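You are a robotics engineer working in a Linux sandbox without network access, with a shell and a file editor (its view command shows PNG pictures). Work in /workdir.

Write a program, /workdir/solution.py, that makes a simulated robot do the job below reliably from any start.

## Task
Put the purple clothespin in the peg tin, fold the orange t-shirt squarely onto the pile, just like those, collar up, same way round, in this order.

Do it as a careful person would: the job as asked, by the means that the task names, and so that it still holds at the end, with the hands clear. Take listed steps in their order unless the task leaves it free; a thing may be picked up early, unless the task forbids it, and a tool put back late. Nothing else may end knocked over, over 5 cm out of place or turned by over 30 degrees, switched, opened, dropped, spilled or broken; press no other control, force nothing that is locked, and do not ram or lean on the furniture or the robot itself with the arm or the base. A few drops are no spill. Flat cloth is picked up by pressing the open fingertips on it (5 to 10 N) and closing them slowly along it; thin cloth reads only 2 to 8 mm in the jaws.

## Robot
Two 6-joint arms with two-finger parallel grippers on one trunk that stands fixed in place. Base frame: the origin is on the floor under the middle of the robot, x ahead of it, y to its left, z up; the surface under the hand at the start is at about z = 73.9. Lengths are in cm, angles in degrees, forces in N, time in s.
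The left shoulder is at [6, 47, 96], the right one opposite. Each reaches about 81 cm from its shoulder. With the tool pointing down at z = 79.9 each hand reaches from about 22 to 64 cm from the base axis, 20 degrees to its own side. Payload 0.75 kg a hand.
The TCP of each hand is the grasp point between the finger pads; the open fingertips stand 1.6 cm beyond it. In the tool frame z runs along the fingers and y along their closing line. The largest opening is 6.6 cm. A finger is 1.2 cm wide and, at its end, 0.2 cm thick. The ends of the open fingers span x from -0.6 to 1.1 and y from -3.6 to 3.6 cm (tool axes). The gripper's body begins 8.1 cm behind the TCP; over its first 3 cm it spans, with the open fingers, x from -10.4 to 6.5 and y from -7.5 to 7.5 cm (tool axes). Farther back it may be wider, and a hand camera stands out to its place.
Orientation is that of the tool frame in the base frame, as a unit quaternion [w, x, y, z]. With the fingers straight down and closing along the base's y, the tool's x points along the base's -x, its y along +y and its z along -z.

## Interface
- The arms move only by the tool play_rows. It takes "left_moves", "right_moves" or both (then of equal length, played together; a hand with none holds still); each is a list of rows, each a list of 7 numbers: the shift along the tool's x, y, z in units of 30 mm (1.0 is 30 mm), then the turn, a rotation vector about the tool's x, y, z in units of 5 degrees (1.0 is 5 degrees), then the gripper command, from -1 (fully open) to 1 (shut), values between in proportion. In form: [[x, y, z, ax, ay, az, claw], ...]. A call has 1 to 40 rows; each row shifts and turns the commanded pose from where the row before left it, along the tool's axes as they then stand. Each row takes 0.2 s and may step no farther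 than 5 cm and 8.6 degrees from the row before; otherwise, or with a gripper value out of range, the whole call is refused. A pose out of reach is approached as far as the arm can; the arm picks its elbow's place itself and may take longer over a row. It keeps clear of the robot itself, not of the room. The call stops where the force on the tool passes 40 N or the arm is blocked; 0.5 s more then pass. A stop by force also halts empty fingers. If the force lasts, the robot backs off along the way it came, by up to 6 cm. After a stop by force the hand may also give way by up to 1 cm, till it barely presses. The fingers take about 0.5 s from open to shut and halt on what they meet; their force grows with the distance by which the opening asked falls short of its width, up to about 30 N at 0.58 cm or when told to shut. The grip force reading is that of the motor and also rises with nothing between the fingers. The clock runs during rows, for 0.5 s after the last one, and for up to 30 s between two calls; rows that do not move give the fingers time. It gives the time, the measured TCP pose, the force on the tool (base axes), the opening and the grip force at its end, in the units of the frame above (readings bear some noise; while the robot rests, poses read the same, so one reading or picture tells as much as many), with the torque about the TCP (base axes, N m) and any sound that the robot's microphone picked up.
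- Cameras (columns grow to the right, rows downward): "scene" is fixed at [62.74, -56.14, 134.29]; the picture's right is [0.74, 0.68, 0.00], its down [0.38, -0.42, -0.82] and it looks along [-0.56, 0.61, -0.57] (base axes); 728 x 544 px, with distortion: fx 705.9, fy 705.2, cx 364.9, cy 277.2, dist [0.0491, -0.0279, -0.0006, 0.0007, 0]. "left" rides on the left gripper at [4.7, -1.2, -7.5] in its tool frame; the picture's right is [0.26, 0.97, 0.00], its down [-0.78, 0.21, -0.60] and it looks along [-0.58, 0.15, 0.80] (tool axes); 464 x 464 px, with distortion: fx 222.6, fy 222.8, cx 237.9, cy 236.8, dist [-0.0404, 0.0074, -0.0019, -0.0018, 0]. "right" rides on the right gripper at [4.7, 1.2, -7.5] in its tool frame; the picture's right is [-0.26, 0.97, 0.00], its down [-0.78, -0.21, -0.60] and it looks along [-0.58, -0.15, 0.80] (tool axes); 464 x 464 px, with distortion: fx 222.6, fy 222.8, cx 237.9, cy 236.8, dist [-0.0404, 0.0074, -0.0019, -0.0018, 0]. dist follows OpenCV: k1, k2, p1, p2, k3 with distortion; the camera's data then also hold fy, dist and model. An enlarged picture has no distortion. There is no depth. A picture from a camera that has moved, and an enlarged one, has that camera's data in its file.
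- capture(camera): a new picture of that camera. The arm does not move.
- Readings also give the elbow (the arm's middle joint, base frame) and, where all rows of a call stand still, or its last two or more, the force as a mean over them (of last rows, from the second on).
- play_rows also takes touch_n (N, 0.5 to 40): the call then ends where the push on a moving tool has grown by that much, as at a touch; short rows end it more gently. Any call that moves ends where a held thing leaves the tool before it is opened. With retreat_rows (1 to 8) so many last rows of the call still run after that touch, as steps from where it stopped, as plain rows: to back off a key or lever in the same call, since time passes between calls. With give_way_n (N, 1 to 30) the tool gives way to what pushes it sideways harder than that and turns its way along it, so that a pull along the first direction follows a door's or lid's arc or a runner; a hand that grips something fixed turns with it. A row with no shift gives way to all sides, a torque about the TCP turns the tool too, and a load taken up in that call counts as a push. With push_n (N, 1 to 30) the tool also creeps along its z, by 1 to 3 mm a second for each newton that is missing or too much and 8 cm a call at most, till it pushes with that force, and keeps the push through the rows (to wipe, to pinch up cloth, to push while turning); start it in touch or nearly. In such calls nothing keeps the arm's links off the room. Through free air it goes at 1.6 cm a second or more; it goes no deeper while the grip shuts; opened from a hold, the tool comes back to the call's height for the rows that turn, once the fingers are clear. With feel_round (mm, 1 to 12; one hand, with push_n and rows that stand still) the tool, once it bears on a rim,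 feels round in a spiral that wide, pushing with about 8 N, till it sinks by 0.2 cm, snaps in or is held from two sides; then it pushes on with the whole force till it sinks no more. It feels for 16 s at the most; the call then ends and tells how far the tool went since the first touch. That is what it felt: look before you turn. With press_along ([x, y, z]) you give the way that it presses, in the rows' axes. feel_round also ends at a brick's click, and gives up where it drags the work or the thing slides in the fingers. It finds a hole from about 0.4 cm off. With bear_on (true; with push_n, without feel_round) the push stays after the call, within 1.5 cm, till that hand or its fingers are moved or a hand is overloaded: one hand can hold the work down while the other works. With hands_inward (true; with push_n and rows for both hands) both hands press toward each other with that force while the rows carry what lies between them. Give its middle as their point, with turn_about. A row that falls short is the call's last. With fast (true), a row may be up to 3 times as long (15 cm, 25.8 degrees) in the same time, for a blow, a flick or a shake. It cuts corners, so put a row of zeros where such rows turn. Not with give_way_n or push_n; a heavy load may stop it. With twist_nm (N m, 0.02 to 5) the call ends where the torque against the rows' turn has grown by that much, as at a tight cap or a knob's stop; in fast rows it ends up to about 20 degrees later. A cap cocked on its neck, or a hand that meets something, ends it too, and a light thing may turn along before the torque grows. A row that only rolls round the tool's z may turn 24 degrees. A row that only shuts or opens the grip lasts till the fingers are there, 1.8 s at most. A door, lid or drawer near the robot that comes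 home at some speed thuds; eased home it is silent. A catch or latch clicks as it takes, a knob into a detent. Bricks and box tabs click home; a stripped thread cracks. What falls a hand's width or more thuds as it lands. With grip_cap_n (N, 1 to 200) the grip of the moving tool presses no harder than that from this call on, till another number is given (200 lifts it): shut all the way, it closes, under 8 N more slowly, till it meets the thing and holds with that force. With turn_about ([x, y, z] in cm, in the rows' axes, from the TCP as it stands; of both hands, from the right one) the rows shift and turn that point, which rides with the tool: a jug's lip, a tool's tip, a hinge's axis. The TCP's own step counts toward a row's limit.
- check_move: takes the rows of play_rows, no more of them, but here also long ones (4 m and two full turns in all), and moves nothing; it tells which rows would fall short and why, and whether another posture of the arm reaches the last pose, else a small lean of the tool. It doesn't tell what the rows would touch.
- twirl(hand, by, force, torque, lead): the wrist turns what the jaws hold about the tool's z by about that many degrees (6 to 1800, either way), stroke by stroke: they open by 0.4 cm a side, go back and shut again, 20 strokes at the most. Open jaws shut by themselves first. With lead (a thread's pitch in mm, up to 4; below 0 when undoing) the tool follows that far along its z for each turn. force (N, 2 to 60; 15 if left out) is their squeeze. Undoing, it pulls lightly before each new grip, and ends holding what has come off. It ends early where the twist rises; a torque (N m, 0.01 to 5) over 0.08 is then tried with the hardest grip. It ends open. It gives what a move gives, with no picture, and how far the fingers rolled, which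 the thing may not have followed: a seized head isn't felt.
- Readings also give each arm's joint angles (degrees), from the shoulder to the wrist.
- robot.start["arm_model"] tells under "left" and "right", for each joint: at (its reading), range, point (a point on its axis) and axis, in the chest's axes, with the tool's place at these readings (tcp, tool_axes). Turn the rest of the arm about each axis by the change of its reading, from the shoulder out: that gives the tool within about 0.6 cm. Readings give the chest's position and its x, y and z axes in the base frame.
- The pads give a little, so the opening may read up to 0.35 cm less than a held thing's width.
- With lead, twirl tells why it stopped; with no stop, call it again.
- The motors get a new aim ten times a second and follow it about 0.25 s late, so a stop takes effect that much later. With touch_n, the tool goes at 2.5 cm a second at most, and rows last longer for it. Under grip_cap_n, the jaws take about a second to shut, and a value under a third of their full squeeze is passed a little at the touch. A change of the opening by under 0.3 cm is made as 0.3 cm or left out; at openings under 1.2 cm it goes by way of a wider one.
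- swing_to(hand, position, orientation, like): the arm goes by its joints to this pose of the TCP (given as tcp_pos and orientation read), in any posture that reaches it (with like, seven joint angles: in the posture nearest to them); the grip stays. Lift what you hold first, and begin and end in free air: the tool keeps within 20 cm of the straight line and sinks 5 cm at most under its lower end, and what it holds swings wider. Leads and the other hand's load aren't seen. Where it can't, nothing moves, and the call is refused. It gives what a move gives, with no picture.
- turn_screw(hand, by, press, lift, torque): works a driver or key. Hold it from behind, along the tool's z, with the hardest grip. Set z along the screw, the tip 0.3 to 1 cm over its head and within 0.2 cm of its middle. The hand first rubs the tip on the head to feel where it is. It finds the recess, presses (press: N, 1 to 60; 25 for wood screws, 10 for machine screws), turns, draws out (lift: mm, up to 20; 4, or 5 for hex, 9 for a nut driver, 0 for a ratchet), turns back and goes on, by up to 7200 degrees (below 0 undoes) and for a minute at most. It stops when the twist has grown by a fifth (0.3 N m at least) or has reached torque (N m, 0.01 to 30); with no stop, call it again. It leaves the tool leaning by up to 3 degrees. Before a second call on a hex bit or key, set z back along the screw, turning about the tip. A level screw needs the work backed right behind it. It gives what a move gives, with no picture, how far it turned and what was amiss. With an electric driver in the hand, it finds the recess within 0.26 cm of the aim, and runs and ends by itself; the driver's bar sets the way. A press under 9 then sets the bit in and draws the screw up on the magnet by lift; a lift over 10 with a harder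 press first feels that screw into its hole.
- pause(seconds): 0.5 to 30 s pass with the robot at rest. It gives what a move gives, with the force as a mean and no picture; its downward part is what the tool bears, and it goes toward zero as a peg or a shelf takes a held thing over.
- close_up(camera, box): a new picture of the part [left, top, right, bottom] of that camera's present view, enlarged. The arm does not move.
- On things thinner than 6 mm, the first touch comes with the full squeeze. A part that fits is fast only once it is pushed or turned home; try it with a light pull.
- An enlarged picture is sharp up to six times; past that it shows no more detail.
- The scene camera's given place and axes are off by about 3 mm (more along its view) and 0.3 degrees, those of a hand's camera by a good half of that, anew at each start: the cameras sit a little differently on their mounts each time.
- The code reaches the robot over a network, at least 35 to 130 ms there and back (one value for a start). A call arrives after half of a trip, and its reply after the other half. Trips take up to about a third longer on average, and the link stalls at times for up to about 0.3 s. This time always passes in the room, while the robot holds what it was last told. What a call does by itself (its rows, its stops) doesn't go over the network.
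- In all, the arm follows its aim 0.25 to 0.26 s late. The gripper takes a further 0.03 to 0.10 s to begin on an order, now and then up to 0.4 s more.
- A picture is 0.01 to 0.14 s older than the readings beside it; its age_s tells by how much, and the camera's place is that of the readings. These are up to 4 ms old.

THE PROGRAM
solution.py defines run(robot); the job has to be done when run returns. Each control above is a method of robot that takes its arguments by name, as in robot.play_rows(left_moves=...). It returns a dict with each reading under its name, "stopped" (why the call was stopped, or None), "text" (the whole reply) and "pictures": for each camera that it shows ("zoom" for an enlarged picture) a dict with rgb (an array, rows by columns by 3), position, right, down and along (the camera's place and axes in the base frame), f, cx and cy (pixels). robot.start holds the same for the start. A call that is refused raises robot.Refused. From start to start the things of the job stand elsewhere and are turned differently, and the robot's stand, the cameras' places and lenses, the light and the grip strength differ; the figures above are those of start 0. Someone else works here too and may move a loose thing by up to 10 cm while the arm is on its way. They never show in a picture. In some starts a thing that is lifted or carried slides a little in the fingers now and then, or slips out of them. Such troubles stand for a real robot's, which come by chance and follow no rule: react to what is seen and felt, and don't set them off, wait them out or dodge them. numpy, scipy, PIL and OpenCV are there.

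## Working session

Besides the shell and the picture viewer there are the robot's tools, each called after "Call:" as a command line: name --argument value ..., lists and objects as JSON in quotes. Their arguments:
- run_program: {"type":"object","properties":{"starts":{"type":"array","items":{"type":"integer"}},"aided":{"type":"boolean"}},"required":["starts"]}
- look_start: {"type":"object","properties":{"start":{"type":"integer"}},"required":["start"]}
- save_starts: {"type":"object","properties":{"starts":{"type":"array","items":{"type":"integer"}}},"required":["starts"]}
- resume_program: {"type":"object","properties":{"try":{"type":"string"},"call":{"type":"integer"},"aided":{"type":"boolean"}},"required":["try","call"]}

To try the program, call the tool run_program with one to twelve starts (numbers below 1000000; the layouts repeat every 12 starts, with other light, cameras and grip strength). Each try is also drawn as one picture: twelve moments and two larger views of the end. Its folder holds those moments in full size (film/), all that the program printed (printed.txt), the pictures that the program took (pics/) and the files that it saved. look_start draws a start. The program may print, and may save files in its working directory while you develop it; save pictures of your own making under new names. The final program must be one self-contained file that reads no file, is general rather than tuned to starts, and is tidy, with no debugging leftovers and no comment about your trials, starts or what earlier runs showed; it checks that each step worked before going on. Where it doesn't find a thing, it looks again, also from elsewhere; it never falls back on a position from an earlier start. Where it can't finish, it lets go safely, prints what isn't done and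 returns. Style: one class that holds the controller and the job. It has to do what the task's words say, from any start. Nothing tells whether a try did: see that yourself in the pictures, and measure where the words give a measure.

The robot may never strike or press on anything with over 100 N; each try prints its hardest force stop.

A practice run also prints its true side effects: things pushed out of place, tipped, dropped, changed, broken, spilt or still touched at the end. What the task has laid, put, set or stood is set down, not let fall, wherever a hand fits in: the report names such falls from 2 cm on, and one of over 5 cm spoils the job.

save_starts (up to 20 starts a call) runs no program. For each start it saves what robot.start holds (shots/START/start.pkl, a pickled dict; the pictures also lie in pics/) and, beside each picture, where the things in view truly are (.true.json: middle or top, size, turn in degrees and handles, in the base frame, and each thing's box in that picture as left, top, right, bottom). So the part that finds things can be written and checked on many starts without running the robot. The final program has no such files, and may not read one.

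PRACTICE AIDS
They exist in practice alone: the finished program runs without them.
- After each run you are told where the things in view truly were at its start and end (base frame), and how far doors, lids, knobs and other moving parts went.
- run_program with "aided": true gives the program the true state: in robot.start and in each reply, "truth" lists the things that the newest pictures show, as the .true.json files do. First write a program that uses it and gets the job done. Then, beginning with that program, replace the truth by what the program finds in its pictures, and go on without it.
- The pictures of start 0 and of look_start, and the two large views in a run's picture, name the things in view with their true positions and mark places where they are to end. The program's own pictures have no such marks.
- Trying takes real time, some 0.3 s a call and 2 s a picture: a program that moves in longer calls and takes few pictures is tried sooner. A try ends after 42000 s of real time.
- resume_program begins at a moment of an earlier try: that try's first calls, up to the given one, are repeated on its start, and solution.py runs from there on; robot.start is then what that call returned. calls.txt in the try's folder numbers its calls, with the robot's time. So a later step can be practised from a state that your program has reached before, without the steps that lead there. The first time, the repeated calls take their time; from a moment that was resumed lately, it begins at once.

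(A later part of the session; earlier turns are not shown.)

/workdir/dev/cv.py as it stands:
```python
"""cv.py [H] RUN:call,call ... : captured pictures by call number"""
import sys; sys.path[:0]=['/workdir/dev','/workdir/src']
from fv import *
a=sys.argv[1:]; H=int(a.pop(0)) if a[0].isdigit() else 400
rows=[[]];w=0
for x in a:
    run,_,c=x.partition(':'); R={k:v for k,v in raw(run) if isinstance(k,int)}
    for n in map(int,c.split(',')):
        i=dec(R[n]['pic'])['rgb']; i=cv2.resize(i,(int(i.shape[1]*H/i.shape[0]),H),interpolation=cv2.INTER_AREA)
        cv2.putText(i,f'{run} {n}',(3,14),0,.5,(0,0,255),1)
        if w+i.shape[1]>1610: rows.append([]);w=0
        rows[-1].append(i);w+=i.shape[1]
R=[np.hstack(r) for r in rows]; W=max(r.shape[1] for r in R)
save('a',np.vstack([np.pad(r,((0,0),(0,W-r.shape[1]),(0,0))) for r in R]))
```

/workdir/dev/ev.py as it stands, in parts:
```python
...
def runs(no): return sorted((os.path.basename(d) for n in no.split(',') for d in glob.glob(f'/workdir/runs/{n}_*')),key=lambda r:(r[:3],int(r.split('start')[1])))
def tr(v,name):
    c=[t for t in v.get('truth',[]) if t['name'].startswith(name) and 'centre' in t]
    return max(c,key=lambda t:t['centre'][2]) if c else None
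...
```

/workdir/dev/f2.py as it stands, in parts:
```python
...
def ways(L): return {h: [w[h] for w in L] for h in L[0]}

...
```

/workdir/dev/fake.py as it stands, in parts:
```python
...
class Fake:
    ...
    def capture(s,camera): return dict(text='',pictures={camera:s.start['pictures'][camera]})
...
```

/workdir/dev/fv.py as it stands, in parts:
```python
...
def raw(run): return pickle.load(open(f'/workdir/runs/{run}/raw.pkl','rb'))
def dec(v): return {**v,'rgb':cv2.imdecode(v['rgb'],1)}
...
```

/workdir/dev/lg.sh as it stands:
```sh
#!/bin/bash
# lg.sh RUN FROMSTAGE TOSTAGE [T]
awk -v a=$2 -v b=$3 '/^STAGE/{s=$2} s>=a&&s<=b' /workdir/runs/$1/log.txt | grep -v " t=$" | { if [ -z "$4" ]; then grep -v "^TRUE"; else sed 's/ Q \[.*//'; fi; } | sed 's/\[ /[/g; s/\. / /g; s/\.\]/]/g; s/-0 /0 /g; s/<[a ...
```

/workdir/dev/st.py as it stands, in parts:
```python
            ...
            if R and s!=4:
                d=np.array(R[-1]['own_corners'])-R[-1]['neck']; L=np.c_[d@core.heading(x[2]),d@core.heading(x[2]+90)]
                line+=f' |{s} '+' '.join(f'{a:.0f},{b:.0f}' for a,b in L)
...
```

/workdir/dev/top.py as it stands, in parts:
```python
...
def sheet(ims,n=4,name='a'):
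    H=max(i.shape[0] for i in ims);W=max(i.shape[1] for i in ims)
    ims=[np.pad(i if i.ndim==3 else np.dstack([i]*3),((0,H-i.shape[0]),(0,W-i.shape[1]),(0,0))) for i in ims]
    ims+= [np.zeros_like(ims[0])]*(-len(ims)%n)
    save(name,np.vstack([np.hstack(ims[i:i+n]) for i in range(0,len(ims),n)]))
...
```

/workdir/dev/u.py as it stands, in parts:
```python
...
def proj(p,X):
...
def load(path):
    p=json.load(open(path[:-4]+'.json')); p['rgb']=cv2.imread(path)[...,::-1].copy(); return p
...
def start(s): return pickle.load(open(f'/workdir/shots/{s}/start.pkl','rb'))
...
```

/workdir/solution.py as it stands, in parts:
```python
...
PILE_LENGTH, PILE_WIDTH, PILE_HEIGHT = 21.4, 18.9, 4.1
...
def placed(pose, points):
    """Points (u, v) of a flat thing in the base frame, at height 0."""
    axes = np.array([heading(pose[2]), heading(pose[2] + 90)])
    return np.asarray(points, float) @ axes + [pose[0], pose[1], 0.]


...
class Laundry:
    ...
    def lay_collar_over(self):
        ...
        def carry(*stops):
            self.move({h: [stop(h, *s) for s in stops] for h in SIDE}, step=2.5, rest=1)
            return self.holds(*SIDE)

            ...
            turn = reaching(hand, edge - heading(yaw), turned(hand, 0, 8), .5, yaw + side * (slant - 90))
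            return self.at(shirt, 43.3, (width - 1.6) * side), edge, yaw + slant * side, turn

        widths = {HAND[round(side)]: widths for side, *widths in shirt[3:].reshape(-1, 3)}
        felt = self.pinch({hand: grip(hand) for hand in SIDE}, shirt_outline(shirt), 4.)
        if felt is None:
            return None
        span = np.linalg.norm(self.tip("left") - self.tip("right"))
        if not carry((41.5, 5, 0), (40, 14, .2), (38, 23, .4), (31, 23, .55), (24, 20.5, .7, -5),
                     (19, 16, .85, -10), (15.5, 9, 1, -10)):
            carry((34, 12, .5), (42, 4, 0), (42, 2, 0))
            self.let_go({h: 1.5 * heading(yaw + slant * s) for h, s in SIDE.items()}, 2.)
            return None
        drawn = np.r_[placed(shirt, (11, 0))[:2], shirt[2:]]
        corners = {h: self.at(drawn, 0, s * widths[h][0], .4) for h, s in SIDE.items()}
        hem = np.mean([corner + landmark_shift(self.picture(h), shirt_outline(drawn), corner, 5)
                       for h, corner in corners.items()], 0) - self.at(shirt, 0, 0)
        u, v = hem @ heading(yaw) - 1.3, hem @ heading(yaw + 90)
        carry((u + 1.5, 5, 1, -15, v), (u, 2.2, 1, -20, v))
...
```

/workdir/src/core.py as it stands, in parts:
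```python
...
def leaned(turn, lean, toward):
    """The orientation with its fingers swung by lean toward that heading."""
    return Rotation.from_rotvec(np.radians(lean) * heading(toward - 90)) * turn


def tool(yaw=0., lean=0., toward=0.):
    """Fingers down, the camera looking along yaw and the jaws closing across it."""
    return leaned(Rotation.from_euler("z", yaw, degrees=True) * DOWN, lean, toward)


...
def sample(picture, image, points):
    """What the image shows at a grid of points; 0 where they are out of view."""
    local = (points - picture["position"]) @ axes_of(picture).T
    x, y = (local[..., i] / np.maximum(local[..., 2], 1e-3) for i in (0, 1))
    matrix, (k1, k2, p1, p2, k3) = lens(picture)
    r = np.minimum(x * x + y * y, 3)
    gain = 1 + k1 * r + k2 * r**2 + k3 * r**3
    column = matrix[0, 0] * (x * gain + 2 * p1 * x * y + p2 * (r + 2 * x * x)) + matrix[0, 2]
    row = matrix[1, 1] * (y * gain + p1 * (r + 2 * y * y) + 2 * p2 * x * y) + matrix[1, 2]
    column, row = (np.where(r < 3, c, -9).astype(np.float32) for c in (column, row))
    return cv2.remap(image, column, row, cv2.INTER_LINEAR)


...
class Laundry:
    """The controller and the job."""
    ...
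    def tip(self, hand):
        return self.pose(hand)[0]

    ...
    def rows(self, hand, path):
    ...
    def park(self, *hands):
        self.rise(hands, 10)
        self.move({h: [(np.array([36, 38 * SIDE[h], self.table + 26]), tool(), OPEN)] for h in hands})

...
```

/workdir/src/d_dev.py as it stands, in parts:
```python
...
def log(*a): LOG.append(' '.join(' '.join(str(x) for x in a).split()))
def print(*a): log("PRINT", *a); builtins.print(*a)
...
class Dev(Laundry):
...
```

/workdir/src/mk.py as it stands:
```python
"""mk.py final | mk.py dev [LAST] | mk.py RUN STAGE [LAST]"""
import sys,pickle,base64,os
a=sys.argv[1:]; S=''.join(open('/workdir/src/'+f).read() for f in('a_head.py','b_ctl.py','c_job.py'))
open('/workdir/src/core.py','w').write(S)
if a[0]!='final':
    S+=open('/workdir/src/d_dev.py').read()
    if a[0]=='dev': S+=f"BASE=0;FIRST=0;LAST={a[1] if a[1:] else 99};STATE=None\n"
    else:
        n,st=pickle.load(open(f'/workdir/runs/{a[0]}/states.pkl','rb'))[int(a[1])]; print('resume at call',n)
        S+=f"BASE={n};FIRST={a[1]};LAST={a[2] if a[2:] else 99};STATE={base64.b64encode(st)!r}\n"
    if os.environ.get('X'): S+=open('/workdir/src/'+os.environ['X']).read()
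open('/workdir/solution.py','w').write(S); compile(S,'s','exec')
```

View /workdir/pics/a.png

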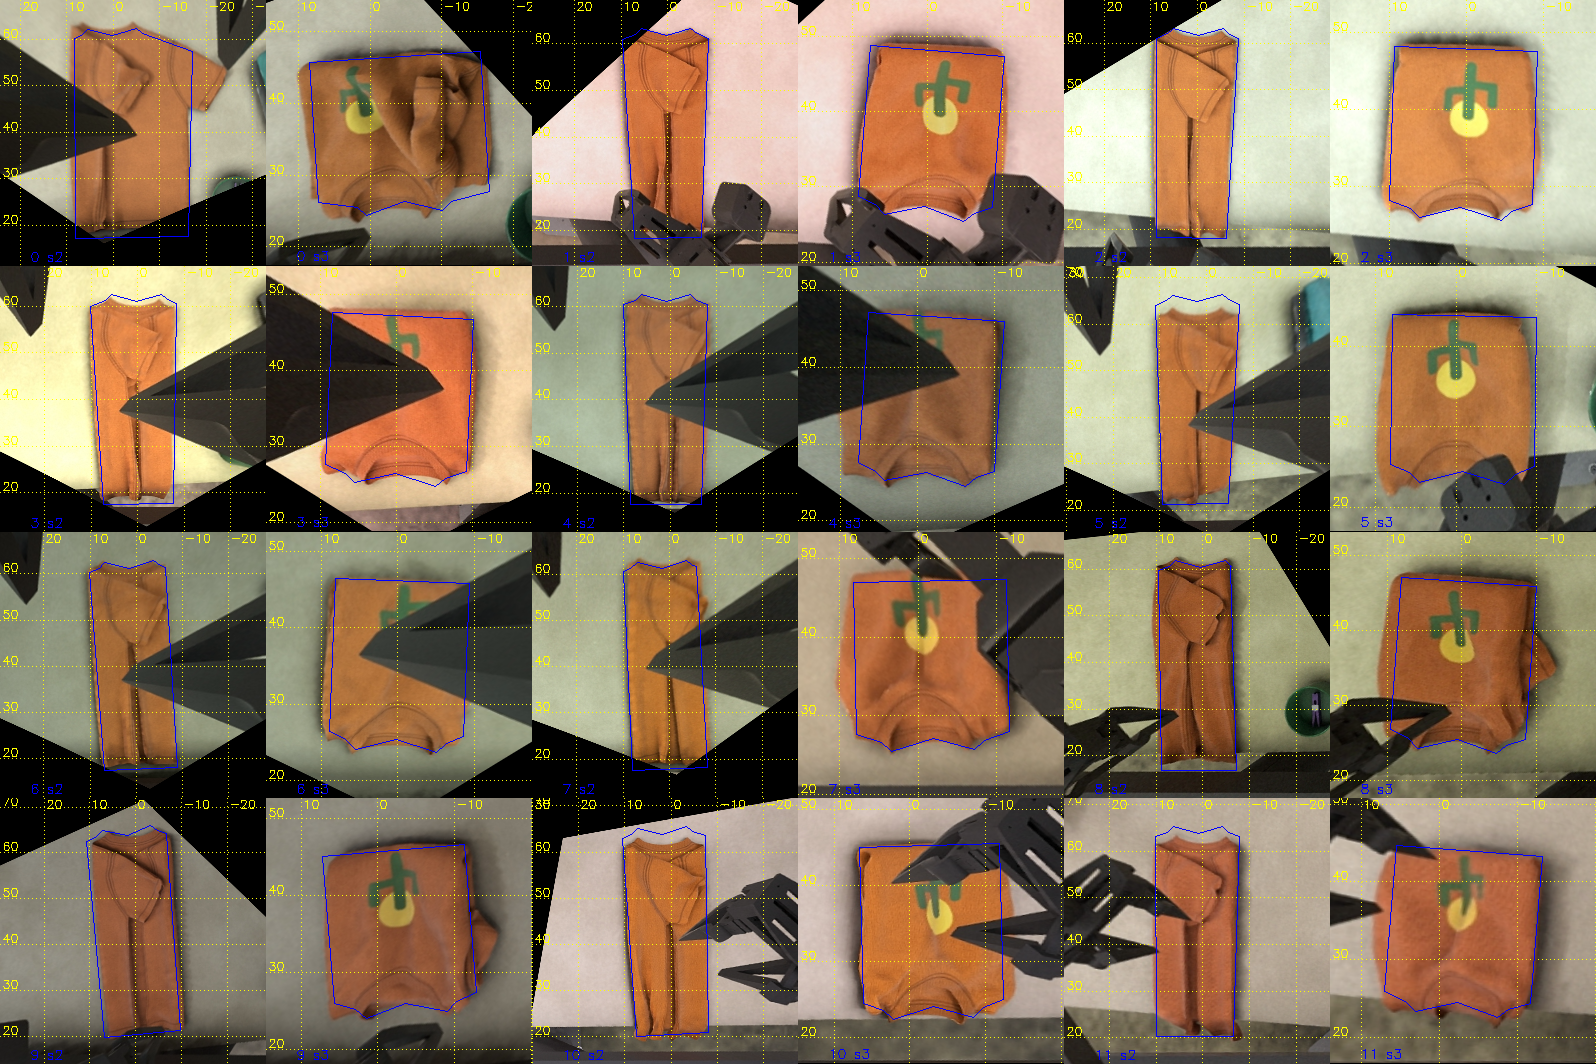

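```bash
cd /workdir; dev/lg.sh 026_start0 1 1 | tail -22 | cut -c1-200; cat > src/x_snap.py <<'EOF'
def move(s, ways, **k):
    if sys._getframe(1).f_code.co_name not in SNAP: return Laundry.move(s, ways, **k)
    k["rest"] = 0
    for i in range(len(next(iter(ways.values())))):
        r = Laundry.move(s, {h: w[i:i + 1] for h, w in ways.items()}, **k)
        for c in CAMS: s.robot.capture(camera=c)
    return r
Dev.move = move
SNAP = ("carry",); CAMS = ("scene", "right")
EOF
X=x_snap.py python3 src/mk.py 026_start9 3 3
```

```text
95 settle t=91.2 | l [28.3 -5 74.1] d=[0.1 -0.3 -1.4] l=5 F=[2 -6 0] g=3.31/0
96 settle t=92.1 | l [28.4 -5.3 74.8] d=[0.1 -0.2 0.1] l=5 F=[-2 3 0] g=3.31/0
97 press t=93.7 | l [28.6 -5.5 74 ] d=[0.2 -0.4 -0.7] l=5 F=[-2 5 2] g=3.31/0 | r [59.4 -12.4 74.2] d=[-0.1 0.2 -0.8] l=19 F=[-4 -3 2] g=3.28/0
98 press t=94.8 | l [28.7 -5.7 73.9] d=[0.5 -0.6 0.5] l=4 F=[-2 5 6] g=3.31/1 | r [59.6 -12.2 74.2] d=[-0.1 0.2 0.5] l=19 F=[-8 -4 6] g=3.31/0
LM [-0.6 -0.2]
LM [-0.1 0.3]
101 pinch t=95.8 | l [28.5 -5.3 74 ] d=[0.1 -0.2 -1.5] l=5 F=[2 -5 -1] g=3.31/0
102 press t=97.4 | l [28.6 -5.6 74 ] d=[0.2 -0.5 -0.6] l=5 F=[-2 4 3] g=3.31/1
LM [-0.1 0.1]
104 pinch t=98.2 | l [28.4 -5.1 74.5] d=[0.2 -0.1 -0.9] l=5 F=[2 -5 -2] g=3.31/0
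105 press t=99.8 | l [28.6 -5.5 74.5] d=[0.3 -0.5 -0.6] l=5 F=[-1 3 1] g=3.31/0
106 press t=101.0 | l [28.6 -5.5 74 ] d=[0.3 -0.5 0.1] l=4 F=[-2 4 4] g=3.31/0
107 press t=102.2 | l [28.6 -5.7 73.9] d=[0.3 -0.7 0.6] l=4 F=[-2 4 7] g=3.31/1
LM [0.1 0 ]
109 pinch t=104.6 | l [28.8 -5.7 74 ] d=[0.5 -0.7 0.7] l=4 F=[-2 6 8] g=0.18/30 | r [60.1 -12.2 73.9] d=[0.4 0.3 0.3] l=20 F=[-5 -3 7] g=0.18/30
110 pinch t=106.0 | l [29 -6.2 76.1] d=[0.2 -0.4 -0.3] l=5 F=[-2 5 1] g=0.18/30 | r [59.6 -12.4 74.2] d=[-0.5 -0.3 -2.1] l=18 F=[-1 -1 -2] g=0.18/30
111 lay_side_over t=110.5 stopped in row 16 (left hand): the held thing left the tool; the commanded pose is now the measured one | l [26.6 -20.8 81.8] d=[0.6 0 0 ] l=36 F=[1 -3 0] g=0.0/22 | r [57.9 
112 lay_side_over t=112.3 | l [27 -21.7 76.6] d=[0.3 0.1 0.8] l=39 F=[-2 5 2] g=0.0/22 | r [58.5 -29 76.7] d=[0.4 0.5 0.9] l=15 F=[0 0 0] g=0.18/30
113 let_go t=114.7 | l [27.2 -23.8 78.6] d=[0.4 0.3 -1.7] l=48 F=[2 -6 -1] g=2.02/0 | r [58.2 -31.5 78.9] d=[-0.1 0.3 -1.6] l=13 F=[2 2 -1] g=1.98/0
114 rise t=115.5 | l [27.2 -23.8 82.3] d=[0.3 0.3 -0.5] l=48 F=[2 -6 -1] g=2.02/0 | r [57.7 -31.7 81.7] d=[-0.6 0.1 -1.1] l=13 F=[0 -1 -1] g=1.98/0
115 survey t=118.7 | l [37.1 18.8 99.1] d=[0.1 -0.2 0.3] l=1 F=[3 -2 0] g=6.55/0 | r [36.9 -19.6 98.7] d=[-0.1 -0.6 -0.1] l=1 F=[0 0 -2] g=6.59/0
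FIT shirt [25.9 -9.2 1.8 -1 15.3 15.4] cov 0.88 out 0.01 guess [24 -9 0]
resume at call 136
```

Call:
resume_program --try "026_start9" --call 136 --aided true

```text
start 9: the program ran to its end; ended at 205 s after 57 calls; force stops 0; side effects: none; picture: runs/027_start9/film.png
truly, at the start (base frame, cm): purple clothespin middle [38.7, 24.7, 74.5], turned -160.0 degrees; peg tin top [31.1, -35.1, 74.5], turned -177.0 degrees; orange t-shirt middle [43.0, -3.7, 74.3], its own corners (two of the hem, then the upper outer ends) [[21.6, -22.5, 74.2], [18.4, 10.6, 74.3], [52.0, 22.5, 74.3], [56.9, -27.7, 74.3]], the middle of its top edge [63.2, -1.8, 74.2], 100% lying open; peg tin middle [31.1, -35.1, 76.1], turned -87.0 degrees; clothespin jaw middle [38.3, 25.4, 74.5], turned to -0.0 degrees (shut 0.0, open 14.0); folded child t-shirt middle [54.0, -44.1, 77.2], turned -100.0 degrees; folded child t-shirt middle [53.8, -43.8, 75.0], turned -103.0 degrees
truly, at the end (base frame, cm): purple clothespin middle [31.0, -35.1, 74.9], turned 176.0 degrees; peg tin top [31.1, -35.1, 74.5], turned -177.0 degrees; orange t-shirt middle [36.5, -3.0, 75.5], its own corners (two of the hem, then the upper outer ends) [[28.9, -5.2, 75.5], [27.8, -1.7, 75.4], [30.2, 4.8, 74.8], [30.2, -7.8, 75.3]], the middle of its top edge [27.2, -2.1, 74.8], 27% lying open; clothespin jaw middle [31.0, -34.3, 74.9], turned to -0.0 degrees (shut 0.0, open 14.0); peg tin middle [31.1, -35.1, 76.1], turned -87.0 degrees; folded child t-shirt middle [54.0, -44.1, 77.2], turned -100.0 degrees; folded child t-shirt middle [53.8, -43.8, 75.0], turned -103.0 degrees
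truly, parts that move: clothespin jaw turns from 0 (shut) to 14 (open) degrees: -0 at the start, -0 to -0 on the way, -0 at the end
```

```bash
cd /workdir; cat > dev/sn.py <<'EOF'
"""sn.py RUN CAM x y z half [tag] [px]: crops of all captures of a camera round a world point"""
from ev import *
run,cam=sys.argv[1:3]; c=np.array(list(map(float,sys.argv[3:6]))); half=float(sys.argv[6]); tag=sys.argv[7] if sys.argv[7:] else ''; px=int(sys.argv[8]) if sys.argv[8:] else 320
L={int(l.split()[0]):l for l in open(f'/workdir/runs/{run}/log.txt') if l[0].isdigit()}; T=[]
for k,v in raw(run):
    if isinstance(k,int) and 'pic' in v and f' {cam} ' in L[k] and re.search(tag,L[k]):
        p=dec(v['pic']); i=p['rgb']
        if half:
            q=proj(p,c); r=half*p['f']/np.linalg.norm(c-p['position']); s=px/2/r
            i=cv2.warpAffine(i,np.array([[s,0,px/2-s*q[0]],[0,s,px/2-s*q[1]]]),(px,px),flags=cv2.INTER_CUBIC)
        else: i=cv2.resize(i,(px*i.shape[1]//i.shape[0],px),interpolation=cv2.INTER_AREA)
        cv2.putText(i,str(k),(3,14),0,.5,(0,0,255)); T.append(i)
        t=tr(v,'orange')
        if t: print(k,*np.array(t['own_corners']),t['neck'],t['top_z'])
sheet(T,1600//px)
EOF
cd dev; python3 sn.py 027_start9 scene 45 -2 82 22 carry
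```

```text
159 [19.5 -4.4 75.7] [18.4 -1.  75.8] [52.5 -8.1 76.7] [52.9  5.4 75. ] [59.0, -0.5, 78.9] 79.9
162 [21.1 -4.4 75.7] [20.1 -1.  75.8] [50.7 -8.2 83.5] [51.   4.9 82.6] [57.1, -0.7, 87.3] 88.4
165 [28.2 -5.  75.7] [27.5 -1.4 75.8] [48.6  3.9 83.3] [51.5  3.9 90.9] [55.1, -0.9, 97.5] 99.8
168 [28.9 -5.5 75.8] [27.8 -1.8 75.8] [43.3  8.7 83.5] [46.6  0.6 86.3] [48.2, -1.5, 97.9] 99.2
171 [28.9 -5.5 75.8] [27.8 -1.8 75.8] [33.8  7.5 81.1] [33.4 -7.8 81.9] [39.7, -2.3, 95.7] 97.0
174 [28.9 -5.6 75.8] [27.8 -1.8 75.8] [30.5  5.2 75.9] [30.5 -7.8 76.9] [33.9, -2.6, 90.2] 92.0
177 [29.  -5.6 75.7] [27.9 -1.7 75.9] [30.   4.8 75.4] [30.3 -8.4 75.5] [30.3, -2.9, 82.6] 85.6
182 [29.  -5.4 75.6] [27.9 -1.7 75.9] [30.   4.7 75.1] [30.2 -8.1 75.4] [28.1, -2.6, 76.9] 81.0
185 [29.  -5.1 75.5] [27.8 -1.7 75.6] [30.2  4.8 74.6] [30.2 -7.6 75.2] [28.0, -2.4, 75.4] 79.9
```

View /workdir/pics/a.png

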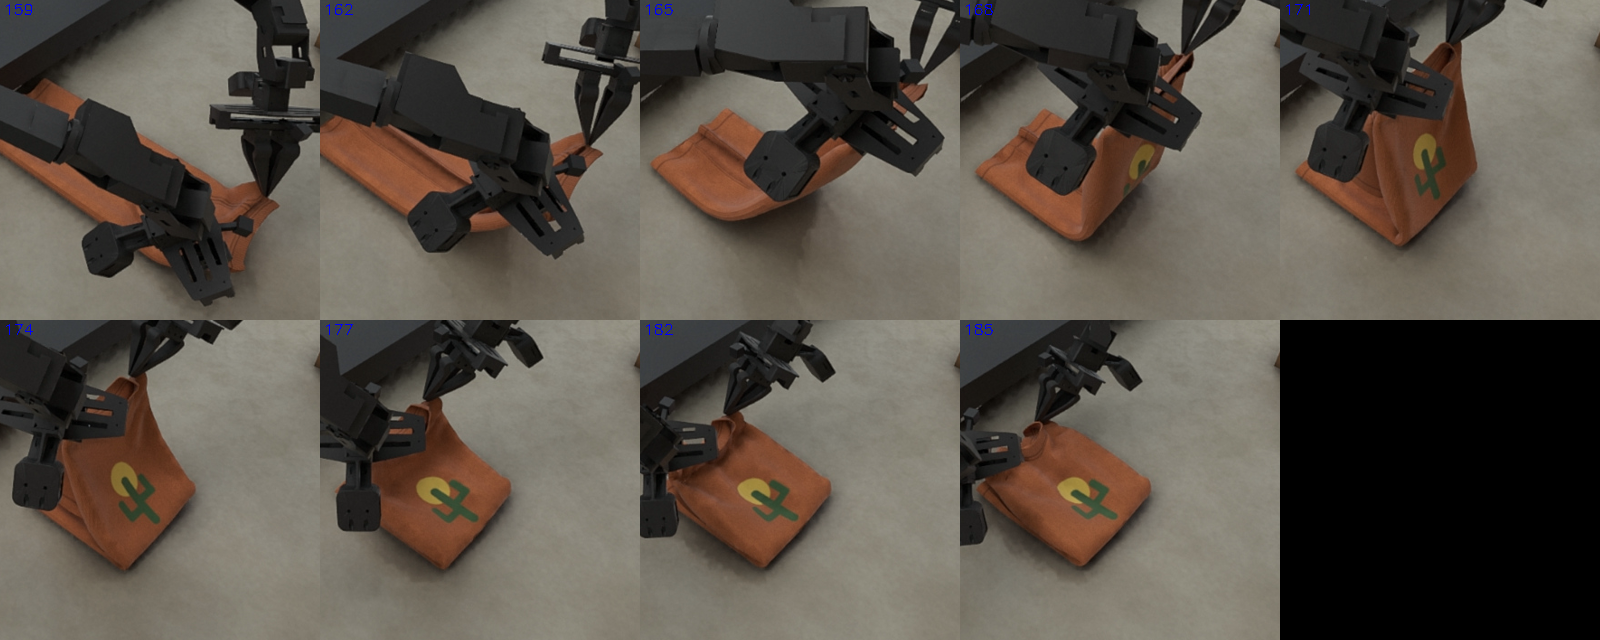

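```bash
cd /workdir; X=x_snap.py python3 src/mk.py 026_start9 3 3; python3 - <<'EOF'
s=open('solution.py').read()
i=s.index('        if not carry((41.5'); j=s.index('            carry((34, 12')
s=s[:i]+'''        carry((41, 4, 0), (37, 6, .2), (31, 6, .4), (25, 6, .55), (19, 6, .7, -5), (13, 6, .85, -10), (7, 5, 1, -20))
        return np.r_[placed(shirt, (16, 0))[:2], yaw + 180, PILE_LENGTH, 18.3]
        if 0:
'''+s[j:]
s=s.replace('CAMS = ("scene", "right")','CAMS = ("scene",)')
open('solution.py','w').write(s)
EOF
python3 -c "
import pickle;s=pickle.load(open('shots/0/start.pkl','rb'))['arm_model']['right'];print([j['range'] for j in s['joints']] if 'joints' in s else s)"
```

```text
resume at call 136
{'at': [54.41, 28.14, 0.0, 64.47, 0.0, 88.94, 53.97], 'range': [[-175.0, 175.0], [-104.0, 70.0], [0.0, 0.0], [2.0, 178.0], [-175.0, 175.0], [-105.0, 126.0], [-175.0, 175.0]], 'point': [[6.0, -47.0, -4.81], [6.0, -47.0, 0.0], [6.0, -47.0, 0.0], [17.29, -31.22, 23.64], [28.92, -14.98, 22.73], [34.73, -6.85, 22.28], [34.57, -7.08, 11.81]], 'axis': [[0.0, 0.0, 1.0], [-0.8132, 0.582, 0.0], [0.0, 0.0, 0.0], [-0.8132, 0.582, 0.0], [0.5814, 0.8123, -0.0455], [-0.8132, 0.582, 0.0], [-0.0158, -0.022, -0.9996]], 'slides': [False, False, False, False, False, False, False], 'tcp': [34.43, -7.29, 2.31], 'tool_axes': [[-0.9999, -0.0067, 0.0151], [-0.0071, 0.9997, -0.0219], [-0.015, -0.022, -0.9996]]}
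```

Call:
resume_program --try "026_start9" --call 136 --aided true

```text
start 9: the program ran to its end; ended at 199 s after 40 calls; force stops 0; side effects: none; picture: runs/028_start9/film.png
truly, at the start (base frame, cm): purple clothespin middle [38.7, 24.7, 74.5], turned -160.0 degrees; peg tin top [31.1, -35.1, 74.5], turned -177.0 degrees; orange t-shirt middle [43.0, -3.7, 74.3], its own corners (two of the hem, then the upper outer ends) [[21.6, -22.5, 74.2], [18.4, 10.6, 74.3], [52.0, 22.5, 74.3], [56.9, -27.7, 74.3]], the middle of its top edge [63.2, -1.8, 74.2], 100% lying open; peg tin middle [31.1, -35.1, 76.1], turned -87.0 degrees; clothespin jaw middle [38.3, 25.4, 74.5], turned to -0.0 degrees (shut 0.0, open 14.0); folded child t-shirt middle [54.0, -44.1, 77.2], turned -100.0 degrees; folded child t-shirt middle [53.8, -43.8, 75.0], turned -103.0 degrees
truly, at the end (base frame, cm): purple clothespin middle [31.0, -35.1, 74.9], turned 176.0 degrees; peg tin top [31.1, -35.1, 74.5], turned -177.0 degrees; orange t-shirt middle [29.2, -3.0, 75.4], its own corners (two of the hem, then the upper outer ends) [[19.2, -4.5, 75.6], [18.2, -1.1, 75.7], [26.4, -8.6, 75.0], [24.9, 1.9, 75.6]], the middle of its top edge [18.9, -4.6, 75.8], 27% lying open; clothespin jaw middle [31.0, -34.3, 74.9], turned to -0.0 degrees (shut 0.0, open 14.0); peg tin middle [31.1, -35.1, 76.1], turned -87.0 degrees; folded child t-shirt middle [54.0, -44.1, 77.2], turned -100.0 degrees; folded child t-shirt middle [53.8, -43.8, 75.0], turned -103.0 degrees
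truly, parts that move: clothespin jaw turns from 0 (shut) to 14 (open) degrees: -0 at the start, -0 to -0 on the way, -0 at the end
```

```bash
cd /workdir/dev; python3 sn.py 028_start9 scene 40 -2 78 22 "carry|survey" 400
```

```text
146 [19.2 -4.1 75.7] [18.4 -0.6 75.8] [51.7 -8.  76.4] [51.1  5.8 75.2] [60.3, -0.2, 74.2] 76.6
159 [19.4 -4.4 75.7] [18.3 -1.1 75.8] [52.5 -7.9 75.9] [52.3  5.5 74.8] [58.5, -0.7, 77.9] 79.2
161 [19.4 -4.4 75.7] [18.3 -1.1 75.8] [51.4 -8.1 76.8] [51.7  5.1 76. ] [54.7, -1.1, 79.9] 81.6
163 [19.4 -4.4 75.7] [18.3 -1.  75.8] [47.2 -8.6 76.9] [47.2  4.5 77.3] [48.9, -1.6, 80.6] 82.5
165 [19.4 -4.4 75.7] [18.3 -1.  75.8] [42.2 -9.  76.2] [41.6  4.2 76.6] [42.8, -2.1, 81.2] 83.1
167 [19.4 -4.4 75.7] [18.3 -1.  75.8] [37.1 -8.7 75.7] [36.6  3.6 76.4] [36.7, -2.6, 81.2] 83.1
169 [19.4 -4.5 75.7] [18.3 -1.  75.8] [32.7 -8.7 75.4] [31.8  3.1 76.4] [30.5, -3.0, 81.2] 83.2
171 [19.1 -4.7 75.7] [18.2 -1.  75.8] [29.6 -8.8 75.1] [27.3  2.8 76. ] [24.8, -3.3, 79.5] 81.7
176 [19.2 -4.5 75.6] [18.2 -1.1 75.7] [26.4 -8.6 75. ] [24.9  1.9 75.6] [18.9, -4.6, 75.8] 78.0
```

View /workdir/pics/a.png

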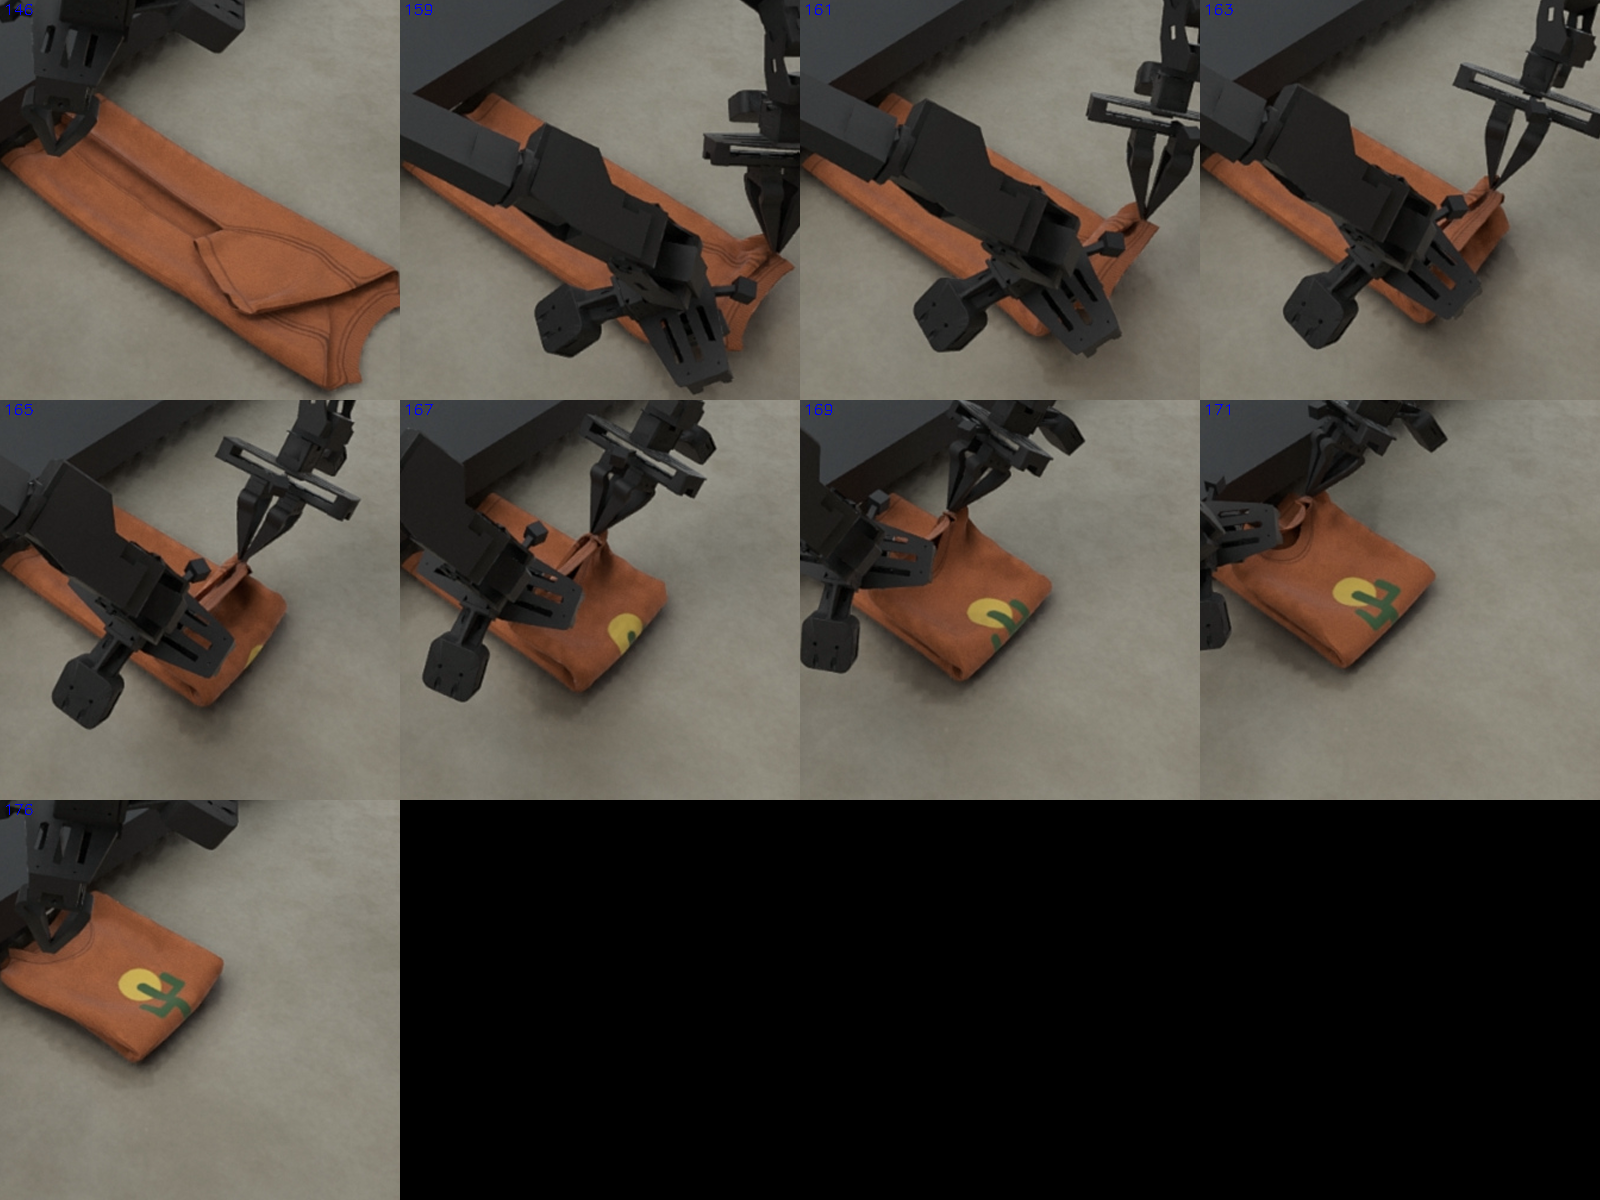

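```bash
cd /workdir; grep FIT runs/028_start9/log.txt | tail -1; cat > dev/ps.py <<'EOF'
from ev import *
for r in runs(sys.argv[1]):
    L=open(f'/workdir/runs/{r}/log.txt').read().split('\n'); o=r[9:]; prev=''
    for l in L:
        if l.startswith('STAGE'): o+=' |'+l.split()[1]
        elif l.startswith('PRINT'): o+=' '+l[:80]
        elif l[:1].isdigit() and 'g=' in l:
            name=l.split()[1].split('<')[0]; g=[(float(a),int(b)) for a,b in re.findall(r'g=([\d.]+)/(-?\d+)',l)]
            if name in('pinch','scoop','pick_peg') and min(g)[0]<1.5 and prev!=name+'c': o+=' '+','.join(f'{a:.2f}'[1 if a<1 else 0:]+(f'/{b}' if b<20 else '') for a,b in g); name+='c'
            if name=='slide' and prev=='press': o+=' S'
            if 'stopped' in l: o+=f' STOP{l.split()[0]}({name} '+l.split('stopped')[1][:52]+')'
            if '!!' in l: o+=f' !!{l.split()[0]}{name}'
            prev=name
    print(o)
EOF
cd dev; python3 ps.py 026; cd ..; grep -h '!!' runs/026*/log.txt | sed 's/.*!!//' | cut -c1-90 | sed 's/[0-9]\+/N/g' | sort | uniq -c; python3 - <<'EOF'
import sys; sys.path[:0]=['dev']
from ev import *
o=[]
for r in ('026_start1','026_start5','026_start6'):
    n=[l.split()[0] for l in open(f'runs/{r}/log.txt') if re.match(r'\d+ (tow<|check_pile)\S* left',l)]
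    o.append(r+':'+','.join([n[0],n[1],n[3],n[5]]))
os.system('python3 dev/cv.py '+' '.join(o))
EOF
```

```text
FIT shirt [ 27.6 -2.8 187.6 21.1 18. ] cov 0.64 out 0.00 guess [ 32.3 -3.1 185.2]
0 |0 1.22/14 !!25put_peg_away !!31rise !!32rise 1.19/14 |1 S .18,.18 STOP111(lay_side_over  in row 16 (left hand): the held thing left the tool) |2 .18,.25 STOP133(settle  in row 2 (left hand): the arm was blocked (arm near) |3 .32,.18 |4 .29 |5 1.01 |6
1 |0 1.22/12 1.22/12 |1 S .20,.17 |2 .20,.00 .34 !!137lay_side_over STOP138(settle  in row 2 (left hand): the arm was blocked (arm near) |3 .27,.41/12 |4 .31 |5 .92 |6
2 |0 1.22/13 1.23/13 |1 S .00,.18 .35/9 |2 .19,.22 !!132lay_side_over !!133settle !!134settle |3 .28,.33 |4 .40/6 |5 .87/17 |6
3 |0 1.26/14 1.26/14 |1 S .22,.22 |2 .17,.45/6 !!123lay_side_over STOP124(settle  in row 2 (left hand): the arm was blocked (arm near) |3 .31,.34 |4 .31 |5 .87 |6
4 |0 1.27/16 1.25/13 |1 S .21,.16 |2 .18,.36 STOP124(settle  in row 2 (left hand): the arm was blocked (arm near) !!126rise |3 .23,.26 |4 .34 |5 .94 |6
5 |0 1.30/15 !!25put_peg_away !!27settle !!31rise !!32rise 1.22/12 |1 S .00,.14 .32 |2 .18,.32 !!136lay_side_over !!139rise |3 S .29,.22 !!171carry !!172settle !!173settle !!174let_go |4 .40 |5 .83 |6
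6 |0 1.18/14 1.18/14 |1 S .20,.20 |2 .18,.28 STOP125(settle  in row 2 (left hand): the arm was blocked (arm near) |3 .26,.28 |4 .32 |5 .92 |6
7 |0 1.19/14 1.20/14 |1 S .20,.23 |2 .23,.49/8 !!127lay_side_over !!128settle !!129settle !!130let_go !!131rise |3 .26,.30 |4 .30 |5 .84 |6
8 |0 1.24/16 !!27put_peg_away !!32rise !!33rise 1.27/16 |1 S .27,.00 .20 |2 .21,.45/4 !!139lay_side_over !!142rise |3 .29,.00 .18 |4 .32 |5 .76 |6
9 |0 1.19/13 1.23/14 |1 S .24,.22 |2 .20,.44/4 !!128lay_side_over !!129settle STOP130(settle  in row 1 (left hand): the arm was blocked (arm near) !!132rise |3 S .24,.24 !!166let_go |4 .33 |5 1.01 |6
10 |0 1.29/14 1.27/15 1.31/14 |1 S .23,.23 |2 .19,.23 !!166lay_side_over !!167settle STOP168(settle  in row 2 (left hand): the arm was blocked (arm near) !!170rise |3 S .29,.32 |4 .30 |5 1.08 |6
11 |0 1.19/13 1.26/11 |1 S .22,.18 |2 .18,.43/10 !!132lay_side_over !!133settle !!134settle !!136rise |3 S .22,.34 !!169let_go |4 .30 |5 .94 |6
     12  left m can: row N (row N: the arm would meet the other arm; short by N.N cm and N.
     18  left m can: row N (row N: the arm would meet the other arm; short by N.N cm and N.N
      4  left m can: row N (row N: the arm would meet the robot's body; short by N.N cm and N
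      5  rightrm can: row N (row N: the arm would meet the other arm; short by N.N cm and N.N
      2  rightrm can: row N (row N: the arm would meet the robot's body; short by N.N cm and
```

View /workdir/pics/a.png

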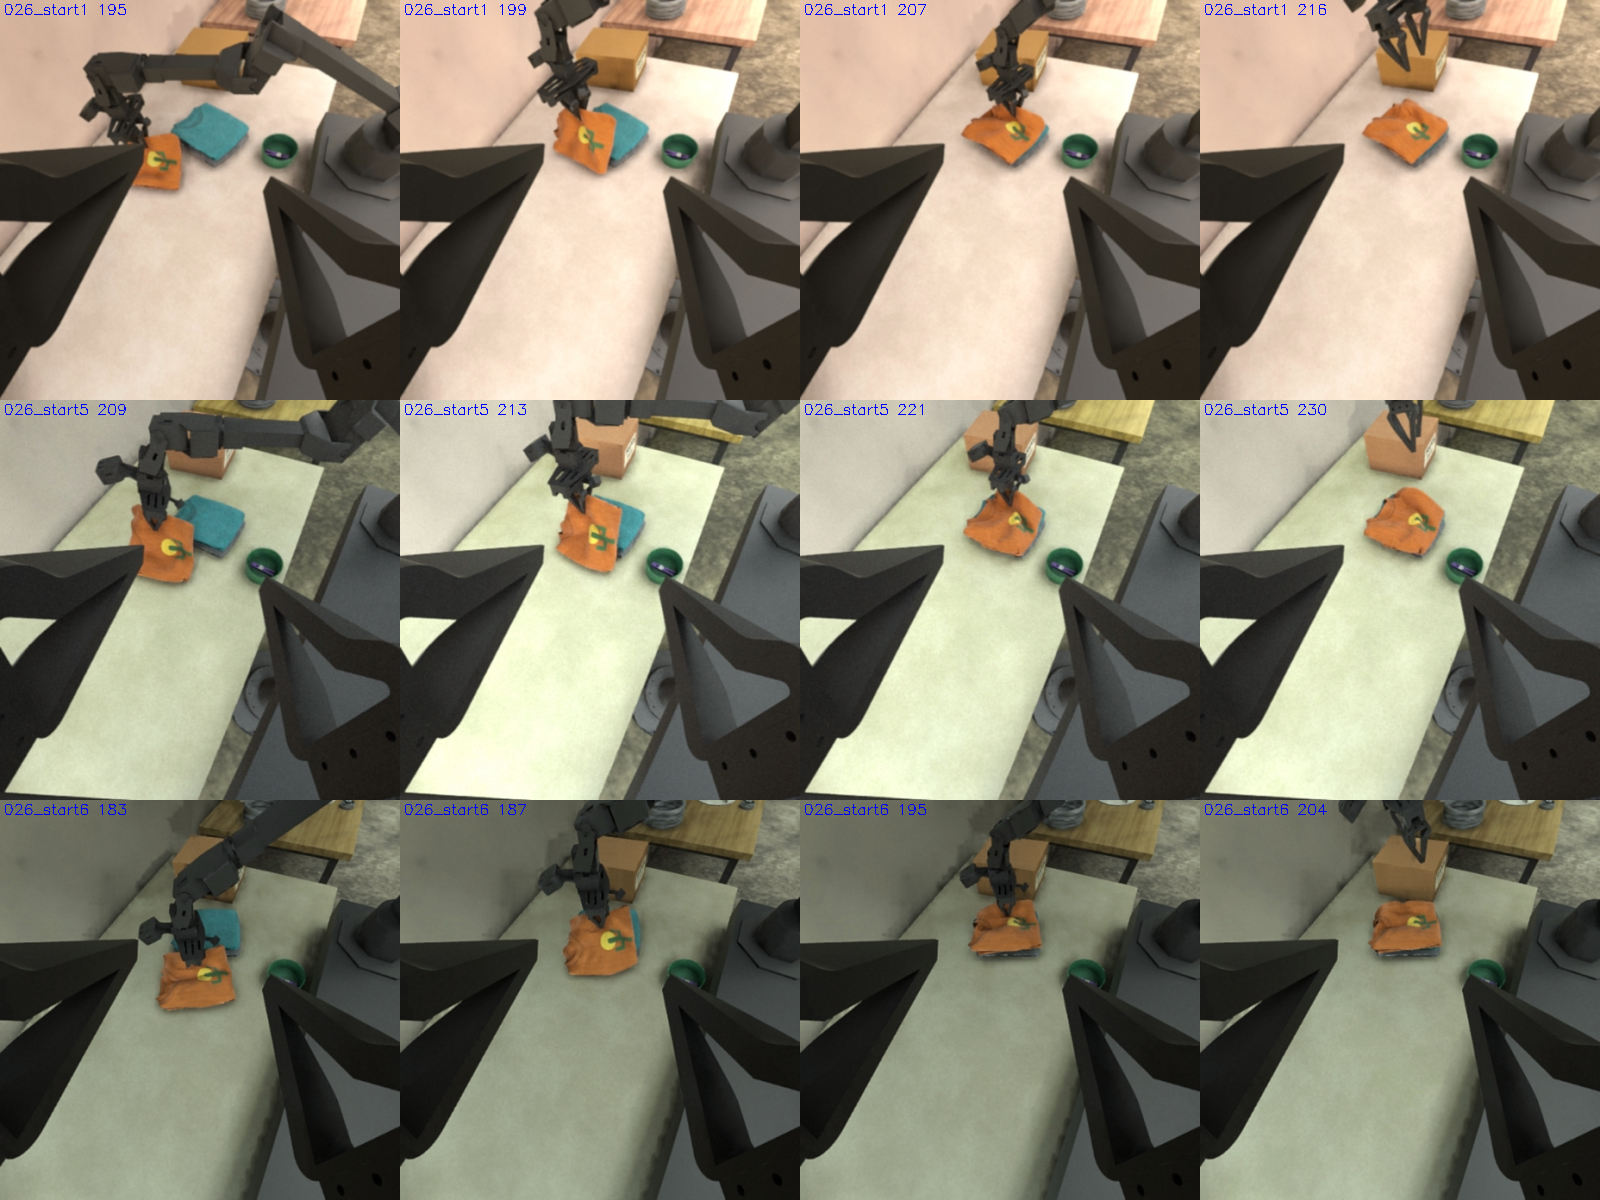

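```bash
cd /workdir; dev/lg.sh 026_start10 0 0 T | grep -v "TRUE [fo]\|press\|settle\|ease\|jaw" | sed -n '14,60p' | cut -c1-120; cat > src/x_chk.py <<'EOF'
def probe(s):
    s.park("left", "right")
    def ok(h, tip, turn):
        t = s.robot.check_move(**{h + "_moves": s.rows(h, [(np.array([34, tip[1], 85.]), turn, 0), (tip, turn, 0)])})["text"]
        return "short" not in t or "none" in t.lower() and "meet" not in t, t
    print(ok("right", np.array([30, 5, 76.]), tool()))
    for z in (0, 1.5):
        print("hem", z, [(x, next((l for l in range(0, 45, 3) if "meet" not in ok("right", np.array([x, 5, 73. + z]), tool(0, l, 180))[1]), None)) for x in (20, 21.5, 23, 24.5)])
    print("half", [(x, next((l for l in range(-24, 45, 4) if "meet" not in ok("left", np.array([x, 7, 74.5]), leaned(tool(52, 32, -128), l, 142))[1]), None)) for x in (19, 20.5, 22, 23.5)])
Dev.put_peg_away = probe
EOF
X=x_chk.py python3 src/mk.py dev 0
```

```text
TRUE purple clothespin [36.8, 0.7, 76.6] -1.0
TRUE purple clothespin [36.9, 0.7, 75.1] -1.0
TRUE purple clothespin [36.9, 0.6, 74.6] -1.0
28 set_peg_down t=25.7 | l [36.2 -0.2 74.5] d=[0.2 -0.2 -0.3] l=1 F=[1 -2 0] g=2.79/0
TRUE purple clothespin [36.8, 0.9, 74.7] -2.0
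29 rise t=26.9 | l [35.7 0.4 81.8] d=[-0.3 0.4 -2 ] l=1 F=[0 1 -2] g=2.79/0
30 rise t=27.6 | l [35.7 0.4 83.2] d=[-0.3 0.4 -0.7] l=2 F=[0 1 -2] g=2.79/0
31 park t=30.4 | l [36.1 37.9 100.6] d=[0.1 -0.1 0.7] l=1 F=[2 -1 0] g=6.59/0
TRUE mending carton [67.9, 58.0, 79.8] -95.0
35 park t=32.3 | r [36.1 -37.7 99.9] d=[0.1 0.3 0 ] l=0 F=[3 1 0] g=6.59/0
36 pick_peg t=35.1 | l [36.5 4.4 84.5] d=[-0.3 0 0.6] l=0 F=[-2 4 1] g=6.59/0
38 pick_peg t=36.5 | l [36.6 -0.3 78.1] d=[0 0.2 0.3] l=0 F=[-1 4 1] g=6.59/0
40 pick_peg t=37.4 | l [36.7 -0.5 77.1] d=[0.3 -0.3 0.7] l=1 F=[0 0 1] g=5.4/0
TRUE purple clothespin [36.8, 1.0, 74.7] -2.0
TRUE purple clothespin [36.7, 1.0, 74.7] -2.0
TRUE purple clothespin [36.6, 1.2, 74.7] -3.0
54 pick_peg t=52.5 | l [36.1 0.2 74.5] d=[0 0.3 -0.5] l=1 F=[0 0 -1] g=1.27/15
TRUE purple clothespin [36.6, 1.2, 74.8] -1.0
55 rise t=53.5 | l [36 0.4 81.9] d=[-0.2 0.4 -1 ] l=2 F=[0 0 -1] g=1.27/15
TRUE purple clothespin [36.5, 1.3, 82.2] -1.0
56 put_peg_away t=54.3 | l [36.2 0 81.5] d=[0.2 0 0.6] l=0 F=[3 -3 -1] g=1.27/15
TRUE purple clothespin [36.7, 1.0, 81.7] -1.0
57 set_peg_down t=55.6 | l [36.4 -0.2 77.2] d=[0.4 -0.2 1.3] l=1 F=[0 -1 1] g=1.27/15
TRUE purple clothespin [36.9, 0.7, 77.4] -1.0
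TRUE purple clothespin [36.3, 1.2, 76.4] -2.0
TRUE purple clothespin [36.4, 0.9, 75.9] -2.0
TRUE purple clothespin [36.4, 1.0, 74.9] -2.0
TRUE purple clothespin [36.4, 0.9, 74.5] -2.0
62 set_peg_down t=61.5 | l [35.9 0.1 74.1] d=[0.3 -0.1 -0.4] l=0 F=[1 1 2] g=2.77/0
TRUE purple clothespin [36.4, 1.5, 74.7] -8.0
63 rise t=62.7 | l [35.4 0.8 81.8] d=[-0.2 0.6 -2.1] l=2 F=[0 0 -2] g=2.77/0
TRUE purple clothespin [36.3, 1.7, 74.7] -8.0
64 rise t=63.5 | l [35.5 0.8 83.3] d=[-0.2 0.6 -0.7] l=2 F=[1 1 -1] g=2.77/0
65 park t=66.2 | l [35.9 37.9 100.7] d=[-0.1 -0.1 0.8] l=1 F=[2 0 0] g=6.57/0
69 find t=67.5 | l [37.3 37.9 100 ] d=[-0.7 -0.1 0.1] l=1 F=[-3 -1 -1] g=6.57/0 | r [37.7 -37.8 100 ] d=[-0.3 0.2 0 ] l=
73 pick_peg t=70.8 | r [34.6 0.7 83.7] d=[0.2 -0.3 -0.2] l=0 F=[-2 -5 0] g=6.59/0
75 pick_peg t=72.1 | r [35.2 1.7 77.9] d=[-0.1 0 0 ] l=1 F=[-2 -4 0] g=6.59/0
77 pick_peg t=73.4 | r [35.5 1.7 76.7] d=[0 0.4 0.2] l=0 F=[1 2 1] g=4.2/0
TRUE purple clothespin [36.4, 1.8, 74.7] -8.0
TRUE purple clothespin [36.3, 1.8, 74.7] -8.0
TRUE purple clothespin [36.3, 1.7, 74.7] -7.0
TRUE purple clothespin [36.3, 1.6, 74.7] -7.0
TRUE purple clothespin [36.2, 1.5, 74.7] -6.0
90 pick_peg t=87.5 | r [35 0.7 74.7] d=[-0.4 -0.3 -0.4] l=2 F=[-1 1 0] g=1.31/14
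TRUE purple clothespin [36.2, 0.9, 74.7] -5.0
91 rise t=88.7 | r [35 0.7 82.1] d=[-0.4 -0.3 -1 ] l=2 F=[-1 -1 -2] g=1.31/14
TRUE purple clothespin [36.3, 0.9, 82.1] -6.0
```

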